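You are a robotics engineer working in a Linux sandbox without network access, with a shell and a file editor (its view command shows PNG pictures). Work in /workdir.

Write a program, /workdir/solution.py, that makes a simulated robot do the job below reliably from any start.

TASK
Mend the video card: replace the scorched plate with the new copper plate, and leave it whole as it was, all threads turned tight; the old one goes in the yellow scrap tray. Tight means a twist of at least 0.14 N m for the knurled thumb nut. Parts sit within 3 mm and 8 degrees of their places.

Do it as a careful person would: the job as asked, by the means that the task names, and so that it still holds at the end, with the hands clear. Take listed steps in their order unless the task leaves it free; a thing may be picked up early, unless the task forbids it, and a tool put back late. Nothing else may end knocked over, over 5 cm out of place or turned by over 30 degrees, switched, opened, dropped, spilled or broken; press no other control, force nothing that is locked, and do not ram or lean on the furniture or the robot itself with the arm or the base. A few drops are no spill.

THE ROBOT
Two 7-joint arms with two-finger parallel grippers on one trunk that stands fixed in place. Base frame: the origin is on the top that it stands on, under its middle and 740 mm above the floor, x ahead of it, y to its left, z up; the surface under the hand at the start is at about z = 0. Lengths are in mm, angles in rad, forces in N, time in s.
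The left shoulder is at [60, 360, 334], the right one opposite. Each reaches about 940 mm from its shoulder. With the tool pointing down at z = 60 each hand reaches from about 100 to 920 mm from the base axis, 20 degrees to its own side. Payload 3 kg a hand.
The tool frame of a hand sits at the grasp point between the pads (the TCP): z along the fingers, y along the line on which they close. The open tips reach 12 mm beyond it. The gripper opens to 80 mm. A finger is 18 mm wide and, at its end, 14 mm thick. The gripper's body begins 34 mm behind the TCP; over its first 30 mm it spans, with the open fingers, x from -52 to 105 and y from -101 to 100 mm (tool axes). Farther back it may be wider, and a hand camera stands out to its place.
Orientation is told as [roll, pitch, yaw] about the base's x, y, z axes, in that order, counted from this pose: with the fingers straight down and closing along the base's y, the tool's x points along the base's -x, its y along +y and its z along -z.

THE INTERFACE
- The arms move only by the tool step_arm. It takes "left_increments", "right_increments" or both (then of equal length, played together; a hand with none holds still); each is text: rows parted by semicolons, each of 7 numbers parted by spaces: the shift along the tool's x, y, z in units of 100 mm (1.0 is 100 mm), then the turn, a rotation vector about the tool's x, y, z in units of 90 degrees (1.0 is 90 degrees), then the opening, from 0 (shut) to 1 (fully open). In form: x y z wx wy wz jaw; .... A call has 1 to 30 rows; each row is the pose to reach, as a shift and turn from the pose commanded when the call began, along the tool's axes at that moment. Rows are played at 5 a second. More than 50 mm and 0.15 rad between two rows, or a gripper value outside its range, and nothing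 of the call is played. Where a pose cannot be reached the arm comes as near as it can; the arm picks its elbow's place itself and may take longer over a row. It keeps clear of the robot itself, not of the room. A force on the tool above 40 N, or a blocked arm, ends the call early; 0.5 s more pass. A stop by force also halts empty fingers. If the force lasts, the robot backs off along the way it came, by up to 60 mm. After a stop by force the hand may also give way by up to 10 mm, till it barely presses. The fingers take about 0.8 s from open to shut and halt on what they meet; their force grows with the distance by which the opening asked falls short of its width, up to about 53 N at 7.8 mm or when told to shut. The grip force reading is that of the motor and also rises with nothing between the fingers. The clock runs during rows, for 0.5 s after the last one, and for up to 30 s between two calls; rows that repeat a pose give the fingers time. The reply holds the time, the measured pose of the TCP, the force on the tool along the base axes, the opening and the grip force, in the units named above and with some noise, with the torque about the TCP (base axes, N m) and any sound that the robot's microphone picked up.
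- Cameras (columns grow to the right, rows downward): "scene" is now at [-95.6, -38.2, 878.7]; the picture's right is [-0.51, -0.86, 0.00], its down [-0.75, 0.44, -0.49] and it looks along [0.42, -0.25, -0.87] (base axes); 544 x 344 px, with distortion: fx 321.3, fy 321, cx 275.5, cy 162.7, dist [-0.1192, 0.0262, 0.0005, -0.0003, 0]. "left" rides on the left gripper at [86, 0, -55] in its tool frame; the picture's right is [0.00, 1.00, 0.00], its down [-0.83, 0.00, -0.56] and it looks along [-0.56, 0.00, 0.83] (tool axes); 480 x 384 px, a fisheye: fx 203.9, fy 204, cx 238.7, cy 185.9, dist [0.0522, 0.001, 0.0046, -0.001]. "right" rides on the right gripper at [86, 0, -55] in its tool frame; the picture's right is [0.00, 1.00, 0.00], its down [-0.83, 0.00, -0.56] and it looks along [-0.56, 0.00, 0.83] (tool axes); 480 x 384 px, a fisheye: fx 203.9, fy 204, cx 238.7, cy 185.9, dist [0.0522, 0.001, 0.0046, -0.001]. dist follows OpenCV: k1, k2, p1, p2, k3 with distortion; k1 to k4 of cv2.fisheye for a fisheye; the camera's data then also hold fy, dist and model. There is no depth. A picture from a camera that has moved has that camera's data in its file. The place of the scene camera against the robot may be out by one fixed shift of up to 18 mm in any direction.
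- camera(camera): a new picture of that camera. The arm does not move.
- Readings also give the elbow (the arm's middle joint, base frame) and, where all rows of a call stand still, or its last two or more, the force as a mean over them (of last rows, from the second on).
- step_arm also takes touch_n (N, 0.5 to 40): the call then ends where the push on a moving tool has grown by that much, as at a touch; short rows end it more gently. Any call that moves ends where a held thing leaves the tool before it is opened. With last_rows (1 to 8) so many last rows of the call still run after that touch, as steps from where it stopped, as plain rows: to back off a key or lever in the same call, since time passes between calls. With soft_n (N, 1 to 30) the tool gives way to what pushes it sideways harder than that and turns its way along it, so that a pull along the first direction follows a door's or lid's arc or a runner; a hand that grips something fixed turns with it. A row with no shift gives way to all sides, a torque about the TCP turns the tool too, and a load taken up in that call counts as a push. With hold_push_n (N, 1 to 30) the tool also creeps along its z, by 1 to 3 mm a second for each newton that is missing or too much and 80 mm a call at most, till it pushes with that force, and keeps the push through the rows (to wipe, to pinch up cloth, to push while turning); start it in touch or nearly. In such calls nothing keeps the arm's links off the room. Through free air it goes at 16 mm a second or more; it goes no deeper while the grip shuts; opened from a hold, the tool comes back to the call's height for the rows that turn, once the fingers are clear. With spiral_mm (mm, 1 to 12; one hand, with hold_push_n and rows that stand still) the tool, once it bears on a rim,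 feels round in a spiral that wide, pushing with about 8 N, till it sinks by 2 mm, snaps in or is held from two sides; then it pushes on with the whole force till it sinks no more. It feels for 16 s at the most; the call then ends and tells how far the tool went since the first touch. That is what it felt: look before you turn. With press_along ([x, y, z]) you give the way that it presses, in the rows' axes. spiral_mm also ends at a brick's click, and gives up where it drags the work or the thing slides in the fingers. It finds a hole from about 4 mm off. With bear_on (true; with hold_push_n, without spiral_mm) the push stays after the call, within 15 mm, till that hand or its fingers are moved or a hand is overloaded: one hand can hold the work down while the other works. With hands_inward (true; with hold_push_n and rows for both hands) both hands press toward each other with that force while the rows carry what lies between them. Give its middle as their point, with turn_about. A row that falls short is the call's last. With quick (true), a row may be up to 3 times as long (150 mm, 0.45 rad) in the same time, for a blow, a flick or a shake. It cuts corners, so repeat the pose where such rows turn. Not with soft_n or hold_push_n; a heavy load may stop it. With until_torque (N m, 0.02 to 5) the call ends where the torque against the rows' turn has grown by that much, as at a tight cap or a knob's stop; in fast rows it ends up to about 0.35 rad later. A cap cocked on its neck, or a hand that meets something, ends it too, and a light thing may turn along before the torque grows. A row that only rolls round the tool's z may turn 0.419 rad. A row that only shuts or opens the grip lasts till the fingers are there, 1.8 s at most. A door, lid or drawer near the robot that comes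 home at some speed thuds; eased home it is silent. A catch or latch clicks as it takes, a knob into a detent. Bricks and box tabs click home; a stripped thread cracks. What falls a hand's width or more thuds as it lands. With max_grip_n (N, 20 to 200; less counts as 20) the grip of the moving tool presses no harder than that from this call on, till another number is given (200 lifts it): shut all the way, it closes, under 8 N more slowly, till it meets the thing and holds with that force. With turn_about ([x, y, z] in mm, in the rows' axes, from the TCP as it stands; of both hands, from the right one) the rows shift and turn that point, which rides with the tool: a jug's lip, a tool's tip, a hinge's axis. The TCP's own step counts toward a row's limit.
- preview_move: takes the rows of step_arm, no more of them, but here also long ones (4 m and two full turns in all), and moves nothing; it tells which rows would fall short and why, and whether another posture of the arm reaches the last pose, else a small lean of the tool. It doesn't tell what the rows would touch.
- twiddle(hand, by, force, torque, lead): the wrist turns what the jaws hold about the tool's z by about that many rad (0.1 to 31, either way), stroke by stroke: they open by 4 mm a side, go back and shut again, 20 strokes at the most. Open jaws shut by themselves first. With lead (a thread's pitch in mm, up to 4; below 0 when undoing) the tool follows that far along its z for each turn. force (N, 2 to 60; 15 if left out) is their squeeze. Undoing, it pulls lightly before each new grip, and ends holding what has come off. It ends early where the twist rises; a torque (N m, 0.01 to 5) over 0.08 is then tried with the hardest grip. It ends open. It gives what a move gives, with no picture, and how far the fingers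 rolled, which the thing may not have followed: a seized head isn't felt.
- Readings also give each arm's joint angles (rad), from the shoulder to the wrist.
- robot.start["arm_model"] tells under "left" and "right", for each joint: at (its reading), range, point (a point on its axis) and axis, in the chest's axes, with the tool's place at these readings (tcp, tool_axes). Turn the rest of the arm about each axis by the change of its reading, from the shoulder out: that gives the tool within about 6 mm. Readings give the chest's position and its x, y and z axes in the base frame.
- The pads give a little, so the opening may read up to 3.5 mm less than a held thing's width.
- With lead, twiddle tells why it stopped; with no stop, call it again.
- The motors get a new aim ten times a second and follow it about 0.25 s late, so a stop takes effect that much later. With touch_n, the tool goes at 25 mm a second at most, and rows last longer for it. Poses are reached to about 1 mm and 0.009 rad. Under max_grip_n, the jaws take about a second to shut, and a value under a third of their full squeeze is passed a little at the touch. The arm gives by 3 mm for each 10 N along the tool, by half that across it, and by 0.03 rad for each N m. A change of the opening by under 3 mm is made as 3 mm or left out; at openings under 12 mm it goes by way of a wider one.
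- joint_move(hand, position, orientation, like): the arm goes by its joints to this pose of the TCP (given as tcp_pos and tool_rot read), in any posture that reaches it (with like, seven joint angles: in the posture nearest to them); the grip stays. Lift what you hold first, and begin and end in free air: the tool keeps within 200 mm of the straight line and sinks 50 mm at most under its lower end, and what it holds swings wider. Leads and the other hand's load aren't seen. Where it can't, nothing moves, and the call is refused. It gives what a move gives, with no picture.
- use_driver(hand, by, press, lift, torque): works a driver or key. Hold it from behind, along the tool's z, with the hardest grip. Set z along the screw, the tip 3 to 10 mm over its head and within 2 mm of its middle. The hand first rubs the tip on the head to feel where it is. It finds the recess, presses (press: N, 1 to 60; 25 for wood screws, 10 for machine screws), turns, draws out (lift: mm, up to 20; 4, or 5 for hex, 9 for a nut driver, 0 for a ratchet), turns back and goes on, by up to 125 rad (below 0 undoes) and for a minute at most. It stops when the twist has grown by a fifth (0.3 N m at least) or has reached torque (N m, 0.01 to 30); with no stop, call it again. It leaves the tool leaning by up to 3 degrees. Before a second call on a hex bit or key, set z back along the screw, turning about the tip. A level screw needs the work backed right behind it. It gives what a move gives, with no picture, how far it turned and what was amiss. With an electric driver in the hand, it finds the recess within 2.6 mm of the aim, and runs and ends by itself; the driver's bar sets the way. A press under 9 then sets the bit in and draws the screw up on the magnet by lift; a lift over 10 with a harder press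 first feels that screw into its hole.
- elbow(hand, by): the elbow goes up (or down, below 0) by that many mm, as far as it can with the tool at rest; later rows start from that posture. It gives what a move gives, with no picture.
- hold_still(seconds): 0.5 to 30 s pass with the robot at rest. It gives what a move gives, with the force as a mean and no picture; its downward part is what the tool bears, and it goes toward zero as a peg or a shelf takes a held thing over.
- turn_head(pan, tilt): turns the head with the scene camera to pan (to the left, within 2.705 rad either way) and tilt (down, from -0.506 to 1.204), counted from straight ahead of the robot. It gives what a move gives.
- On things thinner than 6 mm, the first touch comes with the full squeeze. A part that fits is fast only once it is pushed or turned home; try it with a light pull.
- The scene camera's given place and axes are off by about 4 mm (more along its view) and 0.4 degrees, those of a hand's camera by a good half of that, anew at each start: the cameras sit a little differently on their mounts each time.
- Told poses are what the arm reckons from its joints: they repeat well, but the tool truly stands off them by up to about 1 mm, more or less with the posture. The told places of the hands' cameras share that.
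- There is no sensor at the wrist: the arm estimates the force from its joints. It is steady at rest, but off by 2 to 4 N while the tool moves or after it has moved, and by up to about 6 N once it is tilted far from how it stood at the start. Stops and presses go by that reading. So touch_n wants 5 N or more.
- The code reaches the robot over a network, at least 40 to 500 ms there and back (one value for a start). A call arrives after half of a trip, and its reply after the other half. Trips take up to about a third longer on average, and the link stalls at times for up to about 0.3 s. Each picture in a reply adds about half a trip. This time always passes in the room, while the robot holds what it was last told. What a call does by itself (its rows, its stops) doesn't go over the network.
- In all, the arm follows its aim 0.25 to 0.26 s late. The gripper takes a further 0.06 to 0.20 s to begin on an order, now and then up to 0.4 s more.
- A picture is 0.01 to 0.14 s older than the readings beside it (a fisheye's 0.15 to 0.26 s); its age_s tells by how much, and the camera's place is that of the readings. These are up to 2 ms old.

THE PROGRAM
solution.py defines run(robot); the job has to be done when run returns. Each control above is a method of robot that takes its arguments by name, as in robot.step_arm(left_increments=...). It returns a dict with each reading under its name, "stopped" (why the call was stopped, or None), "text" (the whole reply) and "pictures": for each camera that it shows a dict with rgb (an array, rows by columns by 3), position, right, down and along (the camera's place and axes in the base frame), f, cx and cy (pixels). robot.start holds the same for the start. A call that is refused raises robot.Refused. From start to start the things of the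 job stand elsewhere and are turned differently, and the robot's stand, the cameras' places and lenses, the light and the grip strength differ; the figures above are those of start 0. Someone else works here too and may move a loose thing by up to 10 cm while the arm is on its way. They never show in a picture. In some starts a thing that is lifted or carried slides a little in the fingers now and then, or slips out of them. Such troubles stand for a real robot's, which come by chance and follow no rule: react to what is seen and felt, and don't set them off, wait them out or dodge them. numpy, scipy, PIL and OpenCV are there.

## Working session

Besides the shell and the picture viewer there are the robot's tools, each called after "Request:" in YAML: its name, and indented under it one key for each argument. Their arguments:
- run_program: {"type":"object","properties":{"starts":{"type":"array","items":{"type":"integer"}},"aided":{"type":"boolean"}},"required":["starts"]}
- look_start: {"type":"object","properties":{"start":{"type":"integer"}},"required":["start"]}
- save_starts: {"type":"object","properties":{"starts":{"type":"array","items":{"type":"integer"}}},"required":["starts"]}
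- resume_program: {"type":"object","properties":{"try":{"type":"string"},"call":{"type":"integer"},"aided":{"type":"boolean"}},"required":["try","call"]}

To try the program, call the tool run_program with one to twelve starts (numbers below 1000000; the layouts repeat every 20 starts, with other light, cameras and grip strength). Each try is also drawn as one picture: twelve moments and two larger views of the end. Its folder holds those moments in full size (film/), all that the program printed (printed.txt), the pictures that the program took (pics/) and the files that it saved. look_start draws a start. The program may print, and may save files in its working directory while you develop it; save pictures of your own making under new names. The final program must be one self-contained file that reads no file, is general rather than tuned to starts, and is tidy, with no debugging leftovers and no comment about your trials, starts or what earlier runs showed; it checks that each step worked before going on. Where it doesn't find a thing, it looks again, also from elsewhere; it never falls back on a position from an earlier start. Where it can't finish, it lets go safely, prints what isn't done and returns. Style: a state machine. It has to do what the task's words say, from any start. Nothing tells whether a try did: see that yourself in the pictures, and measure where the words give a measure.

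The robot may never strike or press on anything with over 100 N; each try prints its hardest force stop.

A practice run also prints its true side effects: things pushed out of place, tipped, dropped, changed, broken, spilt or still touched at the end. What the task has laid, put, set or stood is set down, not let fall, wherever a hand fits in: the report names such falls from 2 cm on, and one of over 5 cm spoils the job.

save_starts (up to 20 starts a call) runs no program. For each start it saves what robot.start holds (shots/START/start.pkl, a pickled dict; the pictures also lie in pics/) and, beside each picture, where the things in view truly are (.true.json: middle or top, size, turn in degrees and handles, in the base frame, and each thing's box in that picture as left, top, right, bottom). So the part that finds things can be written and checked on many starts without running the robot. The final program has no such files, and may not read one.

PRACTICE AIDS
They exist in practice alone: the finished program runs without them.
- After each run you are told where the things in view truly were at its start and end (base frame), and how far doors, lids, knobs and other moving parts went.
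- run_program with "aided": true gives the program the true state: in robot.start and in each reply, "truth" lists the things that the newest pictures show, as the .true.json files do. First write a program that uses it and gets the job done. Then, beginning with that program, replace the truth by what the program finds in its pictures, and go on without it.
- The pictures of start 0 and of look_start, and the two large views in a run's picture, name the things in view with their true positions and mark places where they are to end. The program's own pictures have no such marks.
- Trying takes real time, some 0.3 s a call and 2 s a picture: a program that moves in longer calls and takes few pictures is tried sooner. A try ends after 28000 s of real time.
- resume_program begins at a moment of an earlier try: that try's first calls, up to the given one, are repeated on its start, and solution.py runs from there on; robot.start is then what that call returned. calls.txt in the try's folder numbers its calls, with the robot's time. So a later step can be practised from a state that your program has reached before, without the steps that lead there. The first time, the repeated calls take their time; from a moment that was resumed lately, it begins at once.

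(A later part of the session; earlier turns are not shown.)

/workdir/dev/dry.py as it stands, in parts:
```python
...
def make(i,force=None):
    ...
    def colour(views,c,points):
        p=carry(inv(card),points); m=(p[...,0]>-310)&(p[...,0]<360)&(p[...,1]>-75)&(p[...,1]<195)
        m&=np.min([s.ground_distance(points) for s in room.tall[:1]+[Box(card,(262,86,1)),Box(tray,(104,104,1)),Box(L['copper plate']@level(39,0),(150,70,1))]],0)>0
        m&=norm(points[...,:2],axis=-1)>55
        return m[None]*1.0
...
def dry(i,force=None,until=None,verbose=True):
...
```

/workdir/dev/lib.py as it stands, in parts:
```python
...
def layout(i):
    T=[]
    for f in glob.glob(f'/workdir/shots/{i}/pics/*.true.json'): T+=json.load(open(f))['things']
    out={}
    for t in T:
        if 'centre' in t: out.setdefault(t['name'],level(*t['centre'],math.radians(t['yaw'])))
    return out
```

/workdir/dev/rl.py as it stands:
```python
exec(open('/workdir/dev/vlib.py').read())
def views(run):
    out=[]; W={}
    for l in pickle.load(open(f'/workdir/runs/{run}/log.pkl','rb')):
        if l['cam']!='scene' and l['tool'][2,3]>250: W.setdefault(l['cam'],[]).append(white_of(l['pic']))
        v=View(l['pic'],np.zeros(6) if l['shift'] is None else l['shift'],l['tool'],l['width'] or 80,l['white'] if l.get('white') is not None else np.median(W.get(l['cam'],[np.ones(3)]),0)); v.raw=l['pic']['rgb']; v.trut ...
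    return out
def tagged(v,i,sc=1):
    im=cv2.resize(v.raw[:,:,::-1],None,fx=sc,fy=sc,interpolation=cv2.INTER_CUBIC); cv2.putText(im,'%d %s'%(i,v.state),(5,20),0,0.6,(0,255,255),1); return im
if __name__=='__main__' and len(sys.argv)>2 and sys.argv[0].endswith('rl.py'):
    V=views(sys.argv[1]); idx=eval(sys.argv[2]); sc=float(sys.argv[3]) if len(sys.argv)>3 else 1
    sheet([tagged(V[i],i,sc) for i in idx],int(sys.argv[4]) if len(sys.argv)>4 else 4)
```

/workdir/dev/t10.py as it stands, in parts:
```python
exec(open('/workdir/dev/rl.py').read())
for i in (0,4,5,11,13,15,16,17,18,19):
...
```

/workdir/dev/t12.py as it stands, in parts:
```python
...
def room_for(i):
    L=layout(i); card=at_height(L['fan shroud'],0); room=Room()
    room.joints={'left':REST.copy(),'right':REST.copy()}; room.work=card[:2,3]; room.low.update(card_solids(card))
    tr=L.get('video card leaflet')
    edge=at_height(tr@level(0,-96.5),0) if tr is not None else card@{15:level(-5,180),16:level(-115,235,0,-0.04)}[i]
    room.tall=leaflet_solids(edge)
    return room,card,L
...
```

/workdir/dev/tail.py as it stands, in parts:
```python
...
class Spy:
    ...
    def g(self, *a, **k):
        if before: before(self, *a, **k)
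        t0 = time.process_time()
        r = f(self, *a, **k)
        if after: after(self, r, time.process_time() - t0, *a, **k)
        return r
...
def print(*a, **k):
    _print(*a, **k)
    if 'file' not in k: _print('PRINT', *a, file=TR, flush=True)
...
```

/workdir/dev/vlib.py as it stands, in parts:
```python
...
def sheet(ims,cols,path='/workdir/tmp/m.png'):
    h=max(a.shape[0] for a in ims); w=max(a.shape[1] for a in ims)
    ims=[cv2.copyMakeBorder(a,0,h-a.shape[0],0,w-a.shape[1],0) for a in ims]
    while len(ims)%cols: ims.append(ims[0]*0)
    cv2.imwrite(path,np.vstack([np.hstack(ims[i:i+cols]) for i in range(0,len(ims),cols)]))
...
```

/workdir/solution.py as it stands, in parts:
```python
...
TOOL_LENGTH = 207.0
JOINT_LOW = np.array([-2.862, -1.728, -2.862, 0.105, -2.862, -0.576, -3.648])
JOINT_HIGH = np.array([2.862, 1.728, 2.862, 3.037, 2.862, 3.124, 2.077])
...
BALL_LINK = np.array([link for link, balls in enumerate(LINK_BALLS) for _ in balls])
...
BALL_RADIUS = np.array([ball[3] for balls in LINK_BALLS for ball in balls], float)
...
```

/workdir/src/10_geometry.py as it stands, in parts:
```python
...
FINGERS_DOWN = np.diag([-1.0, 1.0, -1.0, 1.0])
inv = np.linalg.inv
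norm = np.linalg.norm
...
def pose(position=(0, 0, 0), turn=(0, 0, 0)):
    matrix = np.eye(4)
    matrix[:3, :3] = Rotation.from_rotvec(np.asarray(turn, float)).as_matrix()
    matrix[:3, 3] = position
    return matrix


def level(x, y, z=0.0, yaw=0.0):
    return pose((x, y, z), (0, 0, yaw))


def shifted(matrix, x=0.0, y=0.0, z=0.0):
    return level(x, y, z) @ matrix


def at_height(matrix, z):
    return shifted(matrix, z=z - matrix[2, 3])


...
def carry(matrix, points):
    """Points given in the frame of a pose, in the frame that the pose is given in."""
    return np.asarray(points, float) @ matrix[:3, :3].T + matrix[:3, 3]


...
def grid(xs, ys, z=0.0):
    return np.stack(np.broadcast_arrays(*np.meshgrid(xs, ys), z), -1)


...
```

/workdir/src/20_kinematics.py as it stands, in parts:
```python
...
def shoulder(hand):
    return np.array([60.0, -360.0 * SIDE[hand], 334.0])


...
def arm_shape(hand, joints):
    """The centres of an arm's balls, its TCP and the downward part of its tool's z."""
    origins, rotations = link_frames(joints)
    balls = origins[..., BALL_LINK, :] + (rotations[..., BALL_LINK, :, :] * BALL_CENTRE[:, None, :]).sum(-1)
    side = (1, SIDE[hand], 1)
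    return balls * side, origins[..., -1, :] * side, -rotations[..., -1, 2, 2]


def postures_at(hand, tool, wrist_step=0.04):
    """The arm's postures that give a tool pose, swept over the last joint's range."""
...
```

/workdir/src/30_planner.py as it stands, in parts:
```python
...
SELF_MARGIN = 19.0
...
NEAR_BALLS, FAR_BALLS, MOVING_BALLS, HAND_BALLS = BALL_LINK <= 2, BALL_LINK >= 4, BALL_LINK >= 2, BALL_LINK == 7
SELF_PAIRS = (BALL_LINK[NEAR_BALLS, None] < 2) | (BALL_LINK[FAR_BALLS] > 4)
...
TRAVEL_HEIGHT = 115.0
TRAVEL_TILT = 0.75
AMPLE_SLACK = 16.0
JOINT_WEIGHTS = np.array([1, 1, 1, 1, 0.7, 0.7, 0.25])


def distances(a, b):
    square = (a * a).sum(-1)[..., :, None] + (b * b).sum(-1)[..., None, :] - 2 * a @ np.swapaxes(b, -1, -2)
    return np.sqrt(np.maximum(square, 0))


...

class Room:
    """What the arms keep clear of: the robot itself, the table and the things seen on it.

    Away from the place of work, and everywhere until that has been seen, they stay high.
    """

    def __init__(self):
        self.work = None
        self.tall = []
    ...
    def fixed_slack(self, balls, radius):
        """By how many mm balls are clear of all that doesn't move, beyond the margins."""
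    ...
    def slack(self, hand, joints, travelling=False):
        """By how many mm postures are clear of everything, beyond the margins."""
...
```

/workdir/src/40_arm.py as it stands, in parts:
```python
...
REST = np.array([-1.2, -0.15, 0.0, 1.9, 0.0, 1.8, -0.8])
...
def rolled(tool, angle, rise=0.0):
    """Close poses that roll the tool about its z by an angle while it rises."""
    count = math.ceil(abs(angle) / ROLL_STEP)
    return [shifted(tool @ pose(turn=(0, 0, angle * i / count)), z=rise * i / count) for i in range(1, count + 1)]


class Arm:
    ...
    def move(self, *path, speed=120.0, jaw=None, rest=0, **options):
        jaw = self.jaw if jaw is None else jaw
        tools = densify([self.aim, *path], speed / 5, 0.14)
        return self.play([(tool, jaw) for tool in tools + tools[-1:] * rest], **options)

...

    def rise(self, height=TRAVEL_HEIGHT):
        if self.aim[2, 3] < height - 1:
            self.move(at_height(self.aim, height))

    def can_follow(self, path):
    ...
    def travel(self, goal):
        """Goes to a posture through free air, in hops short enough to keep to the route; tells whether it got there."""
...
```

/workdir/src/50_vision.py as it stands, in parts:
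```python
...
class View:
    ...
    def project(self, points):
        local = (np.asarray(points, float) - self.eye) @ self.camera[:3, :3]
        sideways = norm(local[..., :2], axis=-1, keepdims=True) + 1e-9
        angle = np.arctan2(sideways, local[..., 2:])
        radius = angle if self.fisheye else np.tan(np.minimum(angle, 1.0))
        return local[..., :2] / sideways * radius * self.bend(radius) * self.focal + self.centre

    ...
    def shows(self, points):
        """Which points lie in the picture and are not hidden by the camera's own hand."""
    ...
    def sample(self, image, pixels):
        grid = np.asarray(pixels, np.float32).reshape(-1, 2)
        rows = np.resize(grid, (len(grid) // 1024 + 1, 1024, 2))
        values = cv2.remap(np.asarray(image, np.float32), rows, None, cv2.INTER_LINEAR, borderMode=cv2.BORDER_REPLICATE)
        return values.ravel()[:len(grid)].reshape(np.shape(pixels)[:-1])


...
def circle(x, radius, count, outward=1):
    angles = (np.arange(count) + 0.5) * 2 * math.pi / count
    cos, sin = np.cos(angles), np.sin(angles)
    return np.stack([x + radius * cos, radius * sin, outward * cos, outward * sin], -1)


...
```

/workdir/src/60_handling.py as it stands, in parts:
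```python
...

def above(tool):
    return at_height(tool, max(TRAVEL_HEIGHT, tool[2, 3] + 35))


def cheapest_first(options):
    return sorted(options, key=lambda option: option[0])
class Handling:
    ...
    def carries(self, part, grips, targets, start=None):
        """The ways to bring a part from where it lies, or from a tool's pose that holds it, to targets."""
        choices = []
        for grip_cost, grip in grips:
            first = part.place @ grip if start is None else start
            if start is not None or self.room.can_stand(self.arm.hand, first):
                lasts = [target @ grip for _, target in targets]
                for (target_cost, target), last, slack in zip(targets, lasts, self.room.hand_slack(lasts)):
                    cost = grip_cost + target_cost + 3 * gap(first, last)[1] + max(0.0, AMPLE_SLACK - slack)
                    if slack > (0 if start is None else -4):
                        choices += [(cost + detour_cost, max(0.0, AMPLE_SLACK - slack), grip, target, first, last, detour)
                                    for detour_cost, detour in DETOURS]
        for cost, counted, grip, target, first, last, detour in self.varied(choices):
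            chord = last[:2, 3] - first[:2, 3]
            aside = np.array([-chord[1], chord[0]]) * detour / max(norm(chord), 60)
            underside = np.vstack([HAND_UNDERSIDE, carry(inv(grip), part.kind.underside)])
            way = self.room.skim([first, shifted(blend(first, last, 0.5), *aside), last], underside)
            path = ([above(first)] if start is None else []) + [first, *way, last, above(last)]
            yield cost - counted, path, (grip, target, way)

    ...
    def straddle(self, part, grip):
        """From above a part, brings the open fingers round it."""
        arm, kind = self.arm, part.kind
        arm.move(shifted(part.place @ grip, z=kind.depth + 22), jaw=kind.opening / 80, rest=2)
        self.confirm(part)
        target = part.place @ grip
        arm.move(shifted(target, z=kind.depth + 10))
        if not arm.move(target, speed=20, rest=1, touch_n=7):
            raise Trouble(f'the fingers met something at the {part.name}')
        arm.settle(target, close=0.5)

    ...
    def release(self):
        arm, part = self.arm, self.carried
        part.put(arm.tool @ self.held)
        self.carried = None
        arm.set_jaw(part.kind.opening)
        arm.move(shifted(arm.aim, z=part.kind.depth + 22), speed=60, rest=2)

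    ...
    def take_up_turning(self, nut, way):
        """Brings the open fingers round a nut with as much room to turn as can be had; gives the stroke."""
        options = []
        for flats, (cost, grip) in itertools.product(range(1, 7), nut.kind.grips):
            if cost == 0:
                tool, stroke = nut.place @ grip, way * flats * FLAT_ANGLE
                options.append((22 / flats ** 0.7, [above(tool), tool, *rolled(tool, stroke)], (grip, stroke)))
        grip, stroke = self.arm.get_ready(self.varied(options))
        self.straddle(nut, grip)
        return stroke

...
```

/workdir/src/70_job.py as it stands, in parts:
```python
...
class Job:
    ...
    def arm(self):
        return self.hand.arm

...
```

```bash
cd /workdir && cat > dev/t16.py <<'EOF'
exec(open("/workdir/dev/dry.py").read())
def terms(R,hand,joints):
    balls, tcp, down = arm_shape(hand, joints)
    own = distances(balls[..., NEAR_BALLS, :], balls[..., FAR_BALLS, :])- BALL_RADIUS[NEAR_BALLS, None] - BALL_RADIUS[FAR_BALLS]
    own=np.where(SELF_PAIRS,own,999); k=np.unravel_index(own.argmin(),own.shape)
    return 'lim %.0f own %.0f (%d,%d) fixed %.0f'%((200 * np.minimum(joints - JOINT_LOW, JOINT_HIGH - joints) - 8).min(),own.min()-SELF_MARGIN,BALL_LINK[NEAR_BALLS][k[0]],BALL_LINK[FAR_BALLS][k[1]],R.fixed_slack(balls[MOVING_BALLS],BALL_RADIUS[MOVING_BALLS]))
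if __name__=='__main__':
  R=Room(); R.joints={'left':REST,'right':REST}; R.work=np.array([245.,-280])
  for r in (175,185,195,205,220,240,260,300):
    for z in (28,68,90,100,115,140,180,230):
        t=level(60+r,-360,z,math.pi)@FINGERS_DOWN
        P=postures_at('right',t,0.02); P=P[np.abs(P[:,2])<2.3]; s=R.slack('right',P)
        o=[]
        for m in (np.abs(P[:,4])>1.7,np.abs(P[:,4])<=1.7):
            if m.any(): q=P[m][s[m].argmax()]; o.append('%4.0f %s %s'%(s[m].max(),q,terms(R,'right',q)))
        print(r,z,' | '.join(o))
EOF
OMP_NUM_THREADS=1 python3 dev/t16.py; grep -n "UNDO_NUT 0" -A22 runs/016_start0/trace.txt | cut -c1-260 | head -40
```

```text
175 28   27 [ 0.19  0.26  0.03  2.86  2.69 -0.02  0.67] lim 27 own 48 (0,5) fixed 33
175 68   21 [ 0.48  0.12 -0.67  2.89 -2.71 -0.17 -0.61] lim 21 own 32 (0,5) fixed 33
175 90  -26 [ 1.81 -0.07 -1.69  2.89  2.86 -0.26  0.39] lim -8 own -26 (0,5) fixed 35
175 100  -25 [-1.84  0.09  1.96  2.89  2.86 -0.29  0.39] lim -8 own -25 (1,5) fixed 35
175 115   -4 [ 0.95 -0.14 -0.82  2.9   2.84 -0.35  0.41] lim -4 own -4 (0,5) fixed 35
175 140    4 [ 0.8  -0.25 -0.66  2.9   2.8  -0.46  0.47] lim 4 own 5 (0,5) fixed 35
175 180 
175 230 
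185 28   32 [ 0.15  0.27  0.06  2.84  2.66 -0.04  0.69] lim 32 own 59 (0,5) fixed 43
185 68   26 [ 0.47  0.13 -0.66  2.87 -2.69 -0.19 -0.63] lim 26 own 41 (0,5) fixed 43
185 90   -6 [ 1.11  0.08 -1.23  2.86 -2.84 -0.27 -0.41] lim -4 own -6 (0,5) fixed 45
185 100  -19 [-1.46  0.54  1.78  3.04  1.94 -0.57  1.49] lim -8 own -19 (1,5) fixed 45
185 115   -4 [ 2.04  0.13 -2.16  2.87 -2.84 -0.36 -0.41] lim -4 own -4 (0,5) fixed 45
185 140    7 [-0.91 -0.23  0.76  2.87 -2.78 -0.47 -0.49] lim 8 own 7 (1,5) fixed 45
185 180 
185 230 
195 28   37 [ 0.12  0.28  0.09  2.81  2.64 -0.05  0.71] lim 37 own 69 (0,5) fixed 53
195 68   32 [ 0.47  0.15 -0.66  2.84 -2.66 -0.2  -0.65] lim 32 own 50 (0,5) fixed 53
195 90    9 [ 1.02  0.11 -1.16  2.83 -2.78 -0.28 -0.49] lim 9 own 9 (0,5) fixed 53
195 100   -6 [ 1.34  0.09 -1.46  2.83 -2.85 -0.31 -0.39] lim -6 own -6 (0,5) fixed 55
195 115   -3 [ 1.86  0.12 -1.98  2.83 -2.84 -0.37 -0.41] lim -3 own -3 (0,5) fixed 55
195 140    9 [ 2.14  0.22 -2.28  2.84 -2.77 -0.47 -0.49] lim 9 own 10 (0,5) fixed 55
195 180 
195 230 
205 28   42 [ 0.08  0.29  0.13  2.79  2.61 -0.07  0.73] lim 42 own 80 (0,5) fixed 63
205 68   37 [-0.48  0.17  0.66  2.81  2.63 -0.22  0.67] lim 37 own 59 (1,5) fixed 63 |   -4 [-1.18  0.53  1.46  3.02  1.67 -0.53  1.71] lim -4 own 6 (1,5) fixed 59
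205 90   21 [ 0.97  0.14 -1.13  2.81 -2.71 -0.3  -0.57] lim 23 own 21 (0,5) fixed 63
205 100    8 [-1.21  0.12  1.34  2.81  2.78 -0.33  0.47] lim 8 own 9 (1,5) fixed 63
205 115    2 [-1.49 -0.13  1.36  2.81 -2.8  -0.38 -0.45] lim 5 own 2 (1,5) fixed 65
205 140   11 [-2.03  0.21  2.17  2.81  2.76 -0.48  0.49] lim 11 own 13 (1,5) fixed 65
205 180 
205 230 
220 28   50 [-0.02  0.31 -0.18  2.75 -2.56 -0.1  -0.77] lim 50 own 88 (1,4) fixed 78 |   -2 [-0.89  0.59  1.1   3.01  1.3  -0.54  2.01] lim -2 own 31 (1,5) fixed 55
220 68   45 [ 0.5   0.2  -0.68  2.77 -2.59 -0.25 -0.71] lim 45 own 71 (0,4) fixed 78
220 90   38 [-0.92  0.18  1.09  2.78  2.63 -0.32  0.65] lim 38 own 39 (1,5) fixed 78
220 100   28 [ 1.1   0.16 -1.26  2.77 -2.68 -0.35 -0.59] lim 29 own 28 (0,5) fixed 78
220 115   18 [ 1.41  0.16 -1.56  2.77 -2.73 -0.4  -0.53] lim 19 own 18 (0,5) fixed 78
220 140   10 [-1.86  0.19  2.    2.76  2.77 -0.49  0.47] lim 10 own 20 (1,5) fixed 80
220 180 
220 230 
240 28   61 [ 0.06  0.34 -0.26  2.69 -2.51 -0.15 -0.81] lim 61 own 95 (1,4) fixed 98 |   13 [-0.81  0.53  1.04  2.93  1.41 -0.46  1.91] lim 13 own 57 (1,5) fixed 82
240 68   51 [ 0.51  0.25 -0.68  2.71 -2.56 -0.28 -0.73] lim 51 own 84 (0,4) fixed 98
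240 90   37 [ 0.79  0.21 -0.94  2.71 -2.63 -0.35 -0.63] lim 37 own 67 (0,5) fixed 98
240 100   31 [ 0.93  0.19 -1.08  2.71 -2.66 -0.38 -0.59] lim 31 own 57 (0,5) fixed 98
240 115   22 [-1.17  0.18  1.31  2.71  2.71 -0.42  0.53] lim 22 own 45 (1,5) fixed 98
240 140    8 [ 1.6   0.17 -1.73  2.7  -2.78 -0.5  -0.45] lim 8 own 35 (0,5) fixed 99
240 180 
240 230   -7 [-2.28  1.47  2.13  3.03 -1.    1.52 -2.37] lim -7 own -7 (1,4) fixed 14
260 28   69 [ 0.14  0.37 -0.33  2.64 -2.47 -0.19 -0.83] lim 69 own 103 (1,4) fixed 118 |   35 [-0.44  0.38  0.72  2.82  1.69 -0.25  1.69] lim 35 own 78 (1,4) fixed 114
260 68   45 [ 0.47  0.28 -0.62  2.64 -2.59 -0.31 -0.67] lim 45 own 102 (1,4) fixed 118 |  -62 [-1.84  0.19  1.49  3.03 -1.11  0.21 -2.39] lim -8 own -62 (1,4) fixed 35
260 90   32 [ 0.68  0.24 -0.82  2.64 -2.65 -0.37 -0.59] lim 32 own 94 (0,5) fixed 118 |  -64 [-2.12  0.52  1.7   3.04 -1.27  0.54 -2.33] lim -8 own -64 (1,4) fixed 57
260 100   27 [ 0.78  0.22 -0.92  2.64 -2.68 -0.4  -0.55] lim 27 own 86 (0,5) fixed 118 |  -69 [-2.15  0.72  1.69  3.04 -1.34  0.74 -2.31] lim -8 own -69 (1,4) fixed 67
260 115   18 [-0.96  0.2   1.08  2.64  2.73 -0.44  0.49] lim 18 own 76 (1,5) fixed 118 |  -76 [-2.17  1.06  1.66  3.04 -1.42  1.07 -2.29] lim -8 own -76 (1,4) fixed 82
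260 140    5 [-1.32  0.17  1.43  2.63  2.8  -0.51  0.41] lim 5 own 59 (1,5) fixed 118 |  -74 [-2.18  1.35  1.7   3.04 -1.42  1.37 -2.29] lim -8 own -74 (1,4) fixed 14
260 180  -36 [ 0.88 -1.24 -1.19  3.04 -1.16  1.28 -2.37] lim -8 own -36 (0,4) fixed 62
260 230    2 [-2.25  1.33  2.13  2.99 -0.99  1.42 -2.39] lim 2 own 3 (1,4) fixed 42
300 28   52 [-0.21  0.44  0.35  2.49  2.56 -0.27  0.67] lim 52 own 121 (1,4) fixed 158 |   34 [-0.8   0.31  0.48  2.83 -1.33  0.15 -2.15] lim 34 own 36 (1,4) fixed 43
300 68   33 [-0.39  0.35  0.52  2.5   2.66 -0.37  0.55] lim 33 own 120 (1,4) fixed 158 |    4 [ 1.32  0.1  -1.12  2.98  0.65  0.15 -3.59] lim 4 own 38 (0,5) fixed 80
300 90   22 [ 0.51  0.3  -0.62  2.5  -2.71 -0.43 -0.49] lim 22 own 119 (1,4) fixed 158 |    2 [-2.08  0.2   1.86  2.99 -0.73  0.28 -2.65] lim 2 own 5 (1,4) fixed 57
300 100   17 [ 0.57  0.28 -0.68  2.5  -2.73 -0.45 -0.47] lim 17 own 119 (1,4) fixed 158 |    3 [-2.17  0.27  1.93  2.98 -0.79  0.36 -2.61] lim 3 own 5 (1,4) fixed 67
300 115   10 [ 0.66  0.25 -0.77  2.5  -2.76 -0.49 -0.43] lim 10 own 120 (1,4) fixed 158 |    4 [-2.24  0.39  1.98  2.98 -0.86  0.47 -2.57] lim 4 own 4 (1,4) fixed 82
300 140   -2 [-0.84  0.2   0.93  2.5   2.83 -0.55  0.35] lim -2 own 120 (1,4) fixed 158 |    4 [-2.3   0.55  2.05  2.98 -0.89  0.64 -2.55] lim 4 own 7 (1,4) fixed 107
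300 180    9 [-2.3   0.81  2.09  2.95 -0.92  0.91 -2.51] lim 9 own 13 (1,4) fixed 140
300 230   23 [-2.17  1.14  2.09  2.88 -0.97  1.28 -2.41] lim 23 own 24 (1,4) fixed 81
56:== UNDO_NUT 0 right t73
57-  plans 0 0.2s
58-PRINT undo the thumb nuts: the arm found no way
59-== RECOVER 0 right t73
60-   #46 t76 r rows3  [244.9, -240.6, 119.6] [0.005, -0.003, -0.536] F [-0.2, 0.7, -0.2] Mz -0.11 w 80.0  
61-  plans 3 0.1s [-1.15 -1.21  1.28  2.98  1.23  1.27 -0.45] slack 3.8
62-   #47 t78 r joint_move  [305.2, -103.4, 140.2] [0.314, -0.064, -0.658] F [-0.7, -0.8, 0.5] Mz -0.03 w 80.0 ([-1.019, -0.164, 1.635, 2.613, -2.361, -0.269, -2.583], 'dev 0.09') 
63-   #48 t80 r joint_move  [348.6, -84.7, 139.3] [0.431, 0.145, -1.468] F [0.0, -1.0, 1.2] Mz -0.06 w 80.0 ([-0.983, -0.187, 1.576, 2.665, -1.883, -0.093, -2.244], 'dev 0.01') 
64-   #49 t81 r joint_move  [402.4, -115.4, 141.9] [0.386, 0.353, -2.307] F [-0.3, -0.9, 0.9] Mz -0.1 w 80.0 ([-0.937, -0.213, 1.489, 2.716, -1.377, 0.084, -1.951], 'dev 0.05') 
65-   #50 t83 r joint_move  [429.0, -184.0, 141.4] [0.216, 0.452, 3.069] F [-0.3, -1.9, 1.9] Mz -0.11 w 80.0 ([-0.873, -0.265, 1.384, 2.779, -0.817, 0.239, -1.702], 'dev 0.05') 
66-   #51 t85 r joint_move  [413.4, -256.3, 135.5] [0.028, 0.405, 2.143] F [1.0, -0.3, 0.2] Mz -0.33 w 80.0 ([-0.808, -0.316, 1.272, 2.848, -0.279, 0.382, -1.424], 'dev 0.07') 
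67-   #52 t87 r joint_move  [369.9, -297.4, 124.0] [-0.014, 0.232, 1.297] F [0.3, 0.3, 0.0] Mz -0.15 w 80.0 ([-0.74, -0.367, 1.169, 2.913, 0.288, 0.531, -1.176], 'dev 0.06') 
68-   #53 t88 r joint_move  [363.2, -380.6, 150.9] [-0.054, 0.199, 0.344] F [1.4, -0.9, -0.3] Mz -0.16 w 80.0 ([-1.054, -0.651, 1.236, 2.869, 0.689, 0.852, -0.85], 'dev 0.02') 
69-   #54 t90 r joint_move  [339.5, -398.6, 160.7] [-0.082, 0.121, -0.129] F [-0.8, 0.3, -0.7] Mz -0.1 w 80.0 ([-1.103, -0.941, 1.264, 2.923, 0.965, 1.061, -0.653], 'dev 0.00') 
70-   #55 t91 r joint_move  [335.1, -406.6, 170.6] [0.001, 0.002, -0.538] F [-0.7, -0.5, 0.4] Mz -0.1 w 80.0 ([-1.136, -1.182, 1.267, 2.979, 1.21, 1.236, -0.436], 'dev 0.03') 
71-   #57 t93 r rows3  [335.1, -406.6, 170.5] [0.001, 0.0, -0.538] F [-0.6, -0.4, 0.2] Mz -0.1 w 80.0  
72-   #58 picture 9 nut [245.0, -194.0, 64.0] y-90.0 t0; nut [245.0, -366.0, 64.0] y-90.0 t0
73-   #59 t95 r joint_move  [415.1, -382.8, 245.8] [0.183, -0.003, -0.689] F [-0.2, 0.0, 0.0] Mz 0.0 w 80.0 ([-1.243, -1.094, 1.096, 2.758, 1.148, 1.332, -0.248], 'dev 0.02') 
74-   #60 t98 r joint_move  [335.7, -405.6, 170.3] [0.0, 0.002, -1.885] F [1.1, -1.2, 0.5] Mz -0.13 w 80.0 ([-1.157, -1.25, 1.295, 2.974, 1.248, 1.3, 0.894], 'dev 0.07') 
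75-   #61 t99 r rows3  [335.8, -405.5, 170.3] [0.0, 0.002, -1.883] F [1.1, -1.2, 0.6] Mz -0.14 w 80.0  
76-   #62 picture 10 nut [245.0, -194.0, 64.0] y-90.0 t0; nut [245.0, -366.0, 64.0] y-90.0 t0
77-   #63 t101 r joint_move  [361.3, -390.3, 177.4] [-0.002, 0.066, -1.905] F [-0.7, -0.6, 0.4] Mz -0.08 w 80.0 ([-1.197, -1.185, 1.276, 2.906, 1.25, 1.302, 0.93], 'dev 0.07') 
78-   #64 t104 r joint_move  [379.3, -402.6, 192.9] [0.061, -0.068, -0.637] F [1.1, -0.3, -1.1] Mz -0.12 w 80.0 ([-1.187, -1.136, 1.237, 2.892, 1.227, 1.183, -0.333], 'dev 0.08') 
--
98:== UNDO_NUT 0 right t120
99-  plans 0 0.2s
100-PRINT undo the thumb nuts: the arm found no way
101-== RECOVER 0 right t120
102-   #76 t122 r rows3  [335.7, -405.5, 170.2] [-0.002, 0.0, 2.166] F [0.4, -0.9, 0.9] Mz -0.19 w 80.0  
103-  plans 1 0.1s [-1.13 -1.16  1.26  2.98  1.2   1.21 -3.13] slack 3.5
104-   #77 t124 r joint_move  [335.9, -405.6, 170.2] [-0.002, 0.0, 2.166] F [0.6, -1.3, 0.8] Mz -0.23 w 80.0 ([-1.086, -1.065, 1.215, 2.988, 1.143, 1.124, -3.093], 'dev 0.09') 
105-   #79 t126 r rows3  [335.8, -405.5, 170.2] [-0.002, 0.0, 2.166] F [0.7, -1.2, 0.8] Mz -0.23 w 80.0  
106-   #80 picture 13 nut [245.0, -194.0, 64.0] y-90.0 t0; nut [245.0, -366.0, 64.0] y-90.0 t0
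107-   #81 t128 r joint_move  [415.7, -392.6, 247.6] [-0.175, -0.077, 1.991] F [-0.2, -0.7, 0.0] Mz -0.27 w 80.0 ([-1.159, -0.93, 1.014, 2.77, 1.045, 1.18, -2.88], 'dev 0.07') 
108-   #82 t130 r joint_move  [336.1, -405.7, 170.3] [-0.002, 0.0, 0.815] F [0.7, -0.3, -0.2] Mz 0.04 w 80.0 ([-1.11, -1.119, 1.243, 2.983, 1.176, 1.173, -1.763], 'dev 0.05') 
109-   #83 t132 r rows3  [336.2, -405.6, 170.3] [-0.002, 0.0, 0.819] F [0.7, -0.1, -0.2] Mz 0.02 w 80.0  
110-   #84 picture 14 nut [245.0, -194.0, 64.0] y-90.0 t0; nut [245.0, -366.0, 64.0] y-90.0 t0
111-   #85 t134 r joint_move  [415.8, -387.6, 246.6] [0.037, -0.187, 0.642] F [0.0, -0.2, -0.3] Mz -0.14 w 80.0 ([-1.192, -0.995, 1.052, 2.766, 1.094, 1.237, -1.559], 'dev 0.06') 
112-   #86 t137 r joint_move  [335.7, -405.5, 170.0] [0.003, -0.004, -0.534] F [0.3, -0.3, 0.8] Mz -0.06 w 80.0 ([-1.047, -0.997, 1.173, 2.998, 1.1, 1.056, -0.363], 'dev 0.07') 
113-   #87 t138 r rows3  [335.7, -405.5, 170.0] [0.003, -0.005, -0.532] F [0.3, -0.6, 0.4] Mz -0.07 w 80.0  
```

```bash
cd /workdir && python3 - <<'EOF'
import re
def sub(path, old, new, count=1):
    s=open(path).read()
    assert old in s, (path, old)
    open(path,'w').write(s.replace(old,new) if count==0 else s.replace(old,new,count))
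sub('src/30_planner.py','''AMPLE_SLACK = 16.0
''','''AMPLE_SLACK = 16.0
WRIST_ROOM = 228.0
''')
sub('src/30_planner.py','''class Room:''','''def raised(hand, tool, rise):
    """A tool's pose lifted straight up. It leans where the wrist would come too near the shoulder."""
    top = shifted(tool, z=rise)
    out = (carry(top, (0, 0, -TOOL_LENGTH)) - shoulder(hand)) * (1, 1, 0)
    lean = min(min(rise, top[2, 3] - 70) / 100, (WRIST_ROOM - norm(out)) / TOOL_LENGTH)
    return pose(top[:3, 3], max(lean, 0.0) * np.cross((0, 0, 1), out) / norm(out)) @ level(*-top[:3, 3]) @ top


def way_up(hand, tool):
    """Poses from a tool's up to the height of travel."""
    rise = max(TRAVEL_HEIGHT - tool[2, 3], 35)
    return [raised(hand, tool, rise * share) for share in (0, 0.5, 1)]


class Room:''')
sub('src/40_arm.py','''    def rise(self, height=TRAVEL_HEIGHT):
        if self.aim[2, 3] < height - 1:
            self.move(at_height(self.aim, height))
''','''    def hover(self, tool, rise, **options):
        """Goes up or down to a height over a pose."""
        now = self.aim[2, 3] - tool[2, 3]
        rises = np.linspace(now, rise, 2 + int(abs(rise - now) / 22))[1:]
        return self.move(*(raised(self.hand, tool, height) for height in rises), **options)

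    def rise(self, height=TRAVEL_HEIGHT):
        if self.aim[2, 3] < height - 1:
            self.hover(self.aim, height - self.aim[2, 3])
''')
sub('src/60_handling.py','''def above(tool):
    return at_height(tool, max(TRAVEL_HEIGHT, tool[2, 3] + 35))


''','')
sub('src/60_handling.py','''            path = ([above(first)] if start is None else []) + [first, *way, last, above(last)]''',
'''            path = (way_up(self.arm.hand, first)[::-1] if start is None else [first]) + way + way_up(self.arm.hand, last)''')
sub('src/60_handling.py','''        arm.move(shifted(part.place @ grip, z=kind.depth + 22), jaw=kind.opening / 80, rest=2)''',
'''        arm.hover(part.place @ grip, kind.depth + 22, jaw=kind.opening / 80, rest=2)''')
sub('src/60_handling.py','''        arm.move(shifted(target, z=kind.depth + 10))
        if not arm.move(target, speed=20, rest=1, touch_n=7):''','''        arm.hover(target, kind.depth + 10)
        if not arm.hover(target, 0, speed=20, rest=1, touch_n=7):''')
sub('src/60_handling.py','''        arm.move(shifted(arm.aim, z=part.kind.depth + 22), speed=60, rest=2)''','''        arm.hover(arm.aim, part.kind.depth + 22, speed=60, rest=2)''')
sub('src/60_handling.py','''[above(tool), tool, *rolled(tool, stroke)]''','''way_up(self.arm.hand, tool)[::-1] + rolled(tool, stroke)''')
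EOF
export OMP_NUM_THREADS=1; (python3 dev/dry.py 0,1,2,3,10,11,13,14,17,18 > tmp/d1.txt 2>&1 &  python3 dev/dry.py 4,6,9,5,7,8,12,19,15,16 > tmp/d2.txt 2>&1; wait); cat tmp/d1.txt tmp/d2.txt
```

```text
0 right UNDO_NUT0 TROUBLE the arm found no way 0s
0 right UNDO_NUT F+/17/2/1s
1 right UNDO_NUT0 TROUBLE the arm found no way 0s
1 right UNDO_NUT F+/19/2/1s
2 right UNDO_NUT0 TROUBLE the arm found no way 0s
2 right UNDO_NUT F+/17/2/1s
3 right UNDO_NUT0 TROUBLE the arm found no way 0s
3 right UNDO_NUT F+/18/2/1s
10 right UNDO_NUT0 TROUBLE the arm found no way 0s
10 right UNDO_NUT F+/16/2/1s
11 right PARK_NUT0 TROUBLE there is no place for the cooler 1s
11 right PARK_NUT F+/15/15/1s F+/3/18/3s
13 right PARK_NUT0 TROUBLE there is no free place on the mat 0s
13 right PARK_NUT F+/17/15/1s F+/3/18/2s
14 right PARK_NUT0 TROUBLE there is no place for the cooler 1s
14 right PARK_NUT F+/16/15/1s F+/3/18/2s
17 right PARK_NUT0 TROUBLE there is no place for the cooler 0s
17 right PARK_NUT F-/16/16/1s F-/3/14/2s
18 right PARK_NUT0 TROUBLE there is no free place on the mat 0s
18 right PARK_NUT F+/17/16/5s F+/4/5/0s
4 left SCRAP_OLD_PLATE TROUBLE the arm found no way 2s
4 left SCRAP_OLD_PLATE F+/15/11/0s F+/2/15/2s F+/3/4/7s n/3/2/2s n/2/3/5s F+/4/17/2s
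6 left PARK_NUT0 TROUBLE there is no free place on the mat 0s
6 left PARK_NUT F+/15/11/0s F+/2/15/2s
9 right PARK_NUT0 TROUBLE there is no free place on the mat 0s
9 right PARK_NUT n/22/13/1s n/1/50/1s
5 left DONE n/13/23/1s n/4/25/1s n/1/17/1s F+/6/20/2s F+/1/14/3s n/7/14/1s n/1/16/2s n/3/16/2s n/2/19/1s F+/6/17/1s F-/11/17/2s n/5/18/1s n/1/25/1s
7 left SET_NUT1 TROUBLE the arm found no way 9s
7 left SET_NUT n/13/23/1s n/4/25/1s n/3/1/7s F+/3/16/2s F-/11/15/3s n/6/-3/1s n/2/16/2s n/2/16/2s n/2/19/1s
8 left DONE n/13/23/1s n/4/25/1s n/1/17/2s F+/6/20/2s F+/1/7/3s n/5/13/1s n/1/16/2s n/2/16/2s n/2/12/1s F-/6/19/1s F-/1/7/2s n/6/9/0s n/2/30/1s
12 left DONE n/13/23/1s n/4/25/1s n/5/17/5s F+/7/20/3s F+/1/14/3s n/7/13/1s n/1/16/2s n/2/16/2s n/2/19/1s F-/5/18/1s F-/2/6/3s n/6/8/0s n/2/28/1s
19 right PARK_NUT0 TROUBLE the arm found no way 14s
19 right PARK_NUT n/12/27/1s F+/5/17/3s
15 right UNDO_NUT0 TROUBLE the arm found no way 0s
15 right UNDO_NUT F-/24/11/9s
16 right PARK_NUT0 TROUBLE there is no place for the cooler 0s
16 right PARK_NUT F+/14/16/1s F+/2/7/0s
```

```bash
cd /workdir && python3 -c "import matplotlib; print(matplotlib.__version__)"; cat > dev/top.py <<'EOF'
exec(open("/workdir/dev/dry.py").read())
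def P(p): p=np.asarray(p); return np.stack([330-p[...,1]*0.4, 270-p[...,0]*0.4],-1).round().astype(np.int32)
def poly(im,m,l,w,col,fill=False):
    pts=P(carry(m,[(-l/2,-w/2,0),(l/2,-w/2,0),(l/2,w/2,0),(-l/2,w/2,0)]))
    cv2.fillPoly(im,[pts],col) if fill else cv2.polylines(im,[pts],True,col,1,cv2.LINE_AA)
def top(i):
    room,card,L=room_for(i); im=np.full((420,660,3),255,np.uint8)
    poly(im,card@level(25,60),670,270,(255,220,180),True)
    for y in (-360,360):
        poly(im,level(10,y),210,190,(90,90,90)); cv2.circle(im,tuple(P((60,y)).tolist()),int(94*.4),(0,0,0),1)
    cv2.circle(im,tuple(P((0,0)).tolist()),20,(0,0,0),-1); poly(im,level(-16,0),178,54,(0,0,0))
    poly(im,card,216,84,(0,120,0),True); poly(im,card,160,58,(0,0,220),True)
    poly(im,card@level(288,121),104,104,(0,200,230),True); poly(im,at_height(L['copper plate'],0),40,40,(0,100,200),True)
    poly(im,L['copper plate']@level(39,0),150,70,(200,100,255))
    f=inv(room.tall[0].to_box)
    for z in (-150,150): cv2.line(im,*[tuple(P(carry(f,(x,-10,z))).tolist()) for x in (-210,210)],(160,0,160),2 if z<0 else 1)
    cv2.putText(im,str(i),(10,25),0,0.8,(0,0,0),2); return im
if __name__=='__main__' and sys.argv[0].endswith('top.py'):
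    sheet([top(i) for i in eval(sys.argv[1])],3)
EOF
python3 dev/top.py "0,11,13,18,4,6,19,15,16"
```

```text
Traceback (most recent call last):
  File "<string>", line 1, in <module>
    import matplotlib; print(matplotlib.__version__)
    ^^^^^^^^^^^^^^^^^
ModuleNotFoundError: No module named 'matplotlib'
```

View /workdir/tmp/m.png

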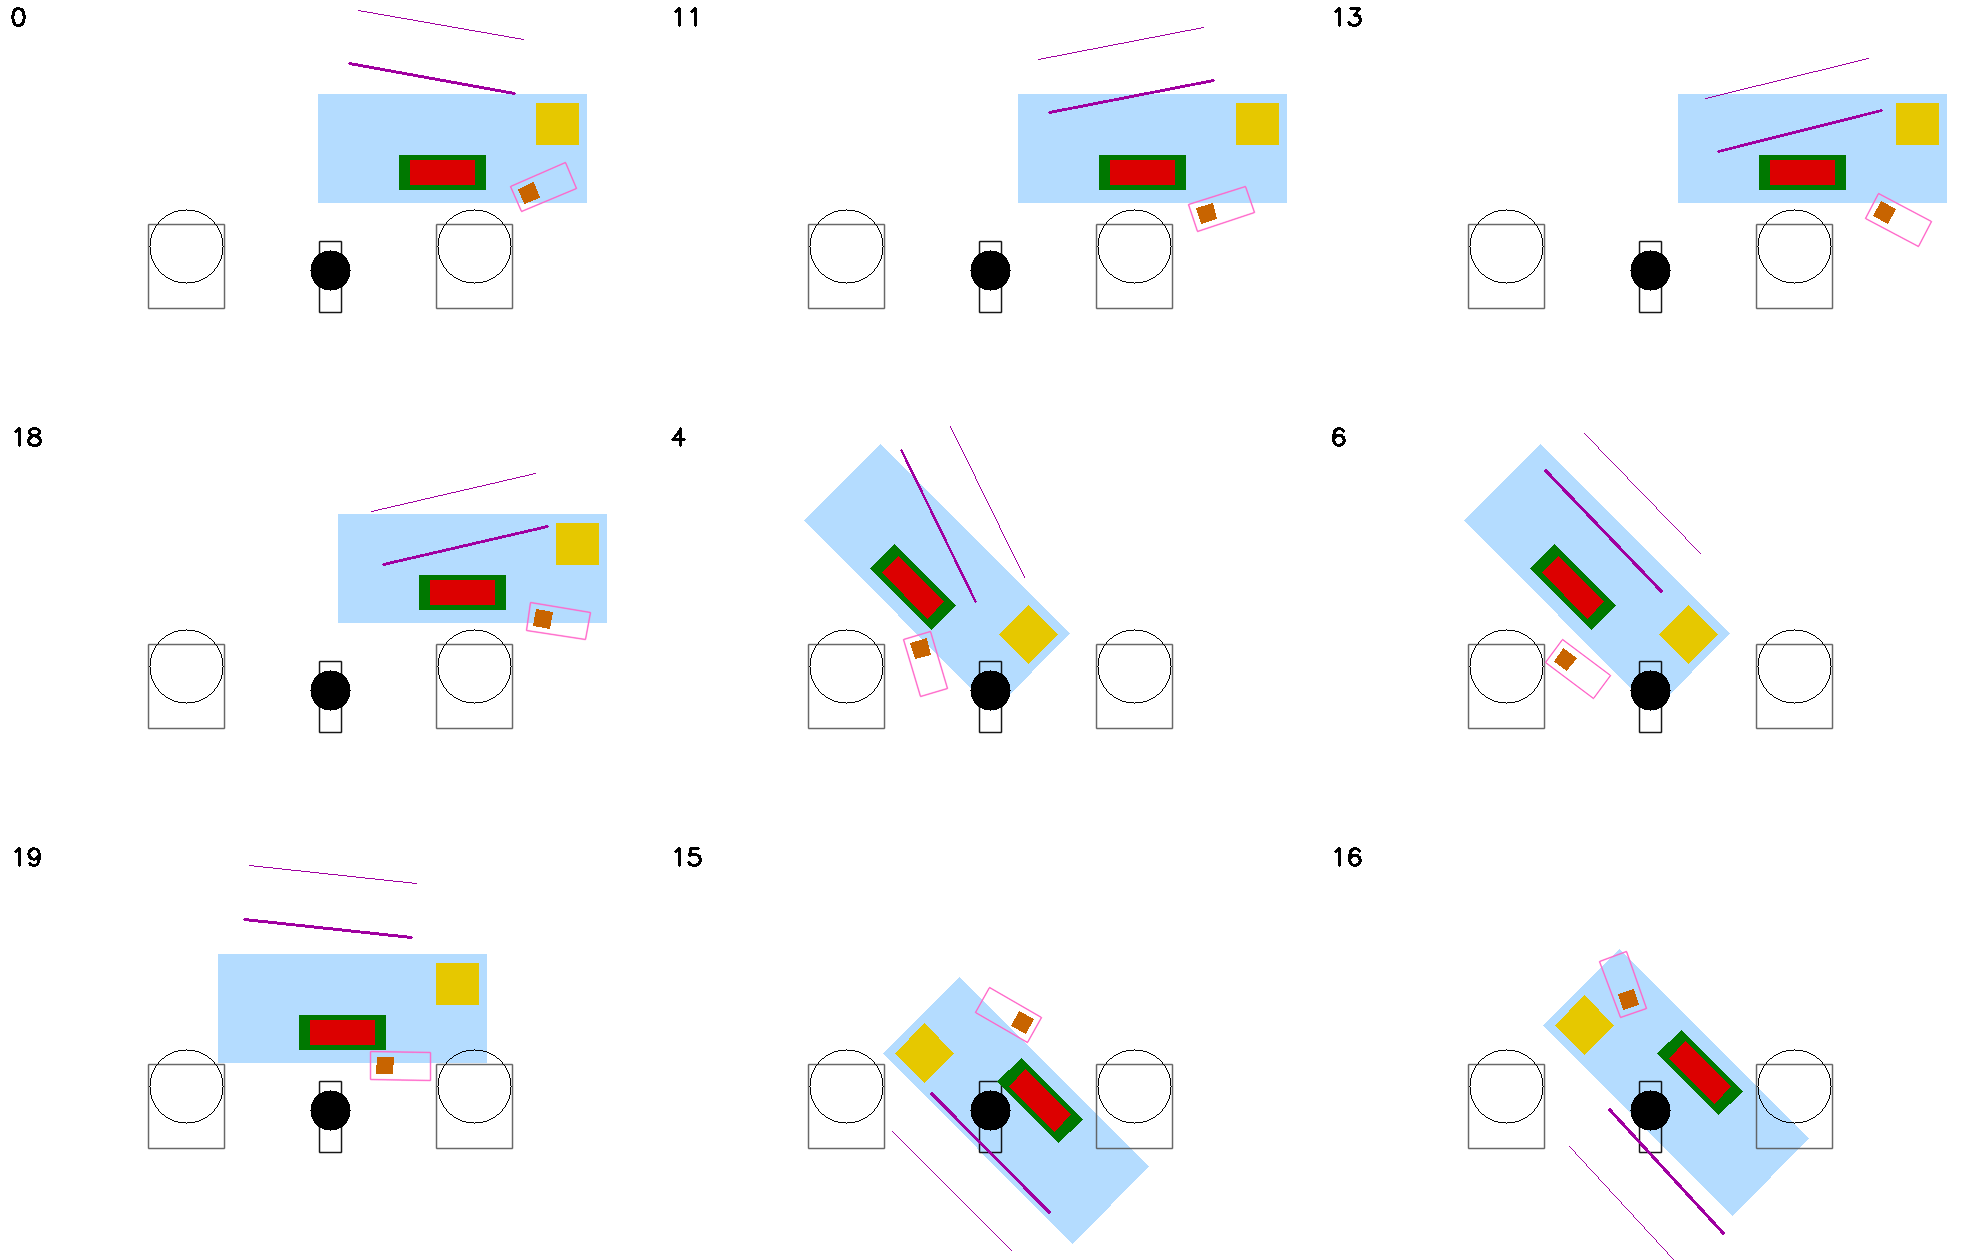

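```bash
cd /workdir && cat > dev/ortho.py <<'EOF'
exec(open('/workdir/dev/rl.py').read())
def ortho(V,card,step=2.5,R=520):
    o=np.arange(-R,R,step); g=grid(-o,-o); pts=np.stack([card[0]+g[...,1],card[1]+g[...,0],g[...,2]],-1)
    C=np.array([np.where(v.shows(pts)[...,None],np.stack([v.sample(v.rgb[...,c],v.project(pts)) for c in range(3)],-1),np.nan) for v in V])
    return np.nan_to_num(np.nanmedian(C,0))[...,::-1].clip(0,255).astype(np.uint8).copy()
if __name__=='__main__' and sys.argv[0].endswith('ortho.py'):
    ims=[]
    for run in sys.argv[1].split(','):
        i=int(run.split('start')[1])%20; V=[v for v in views(run) if v.tool is not None and v.tool[2,3]>290 and v.state=='SURVEY']
        im=ortho(V,layout(i)['fan shroud'][:2,3],1.7); cv2.putText(im,run,(5,20),0,0.7,(255,255,255),2); ims.append(im)
    sheet(ims,3)
EOF
python3 -W ignore dev/ortho.py 016_start0,016_start13,016_start4,016_start15,016_start19,013_start16
```

```text
(no output)
```

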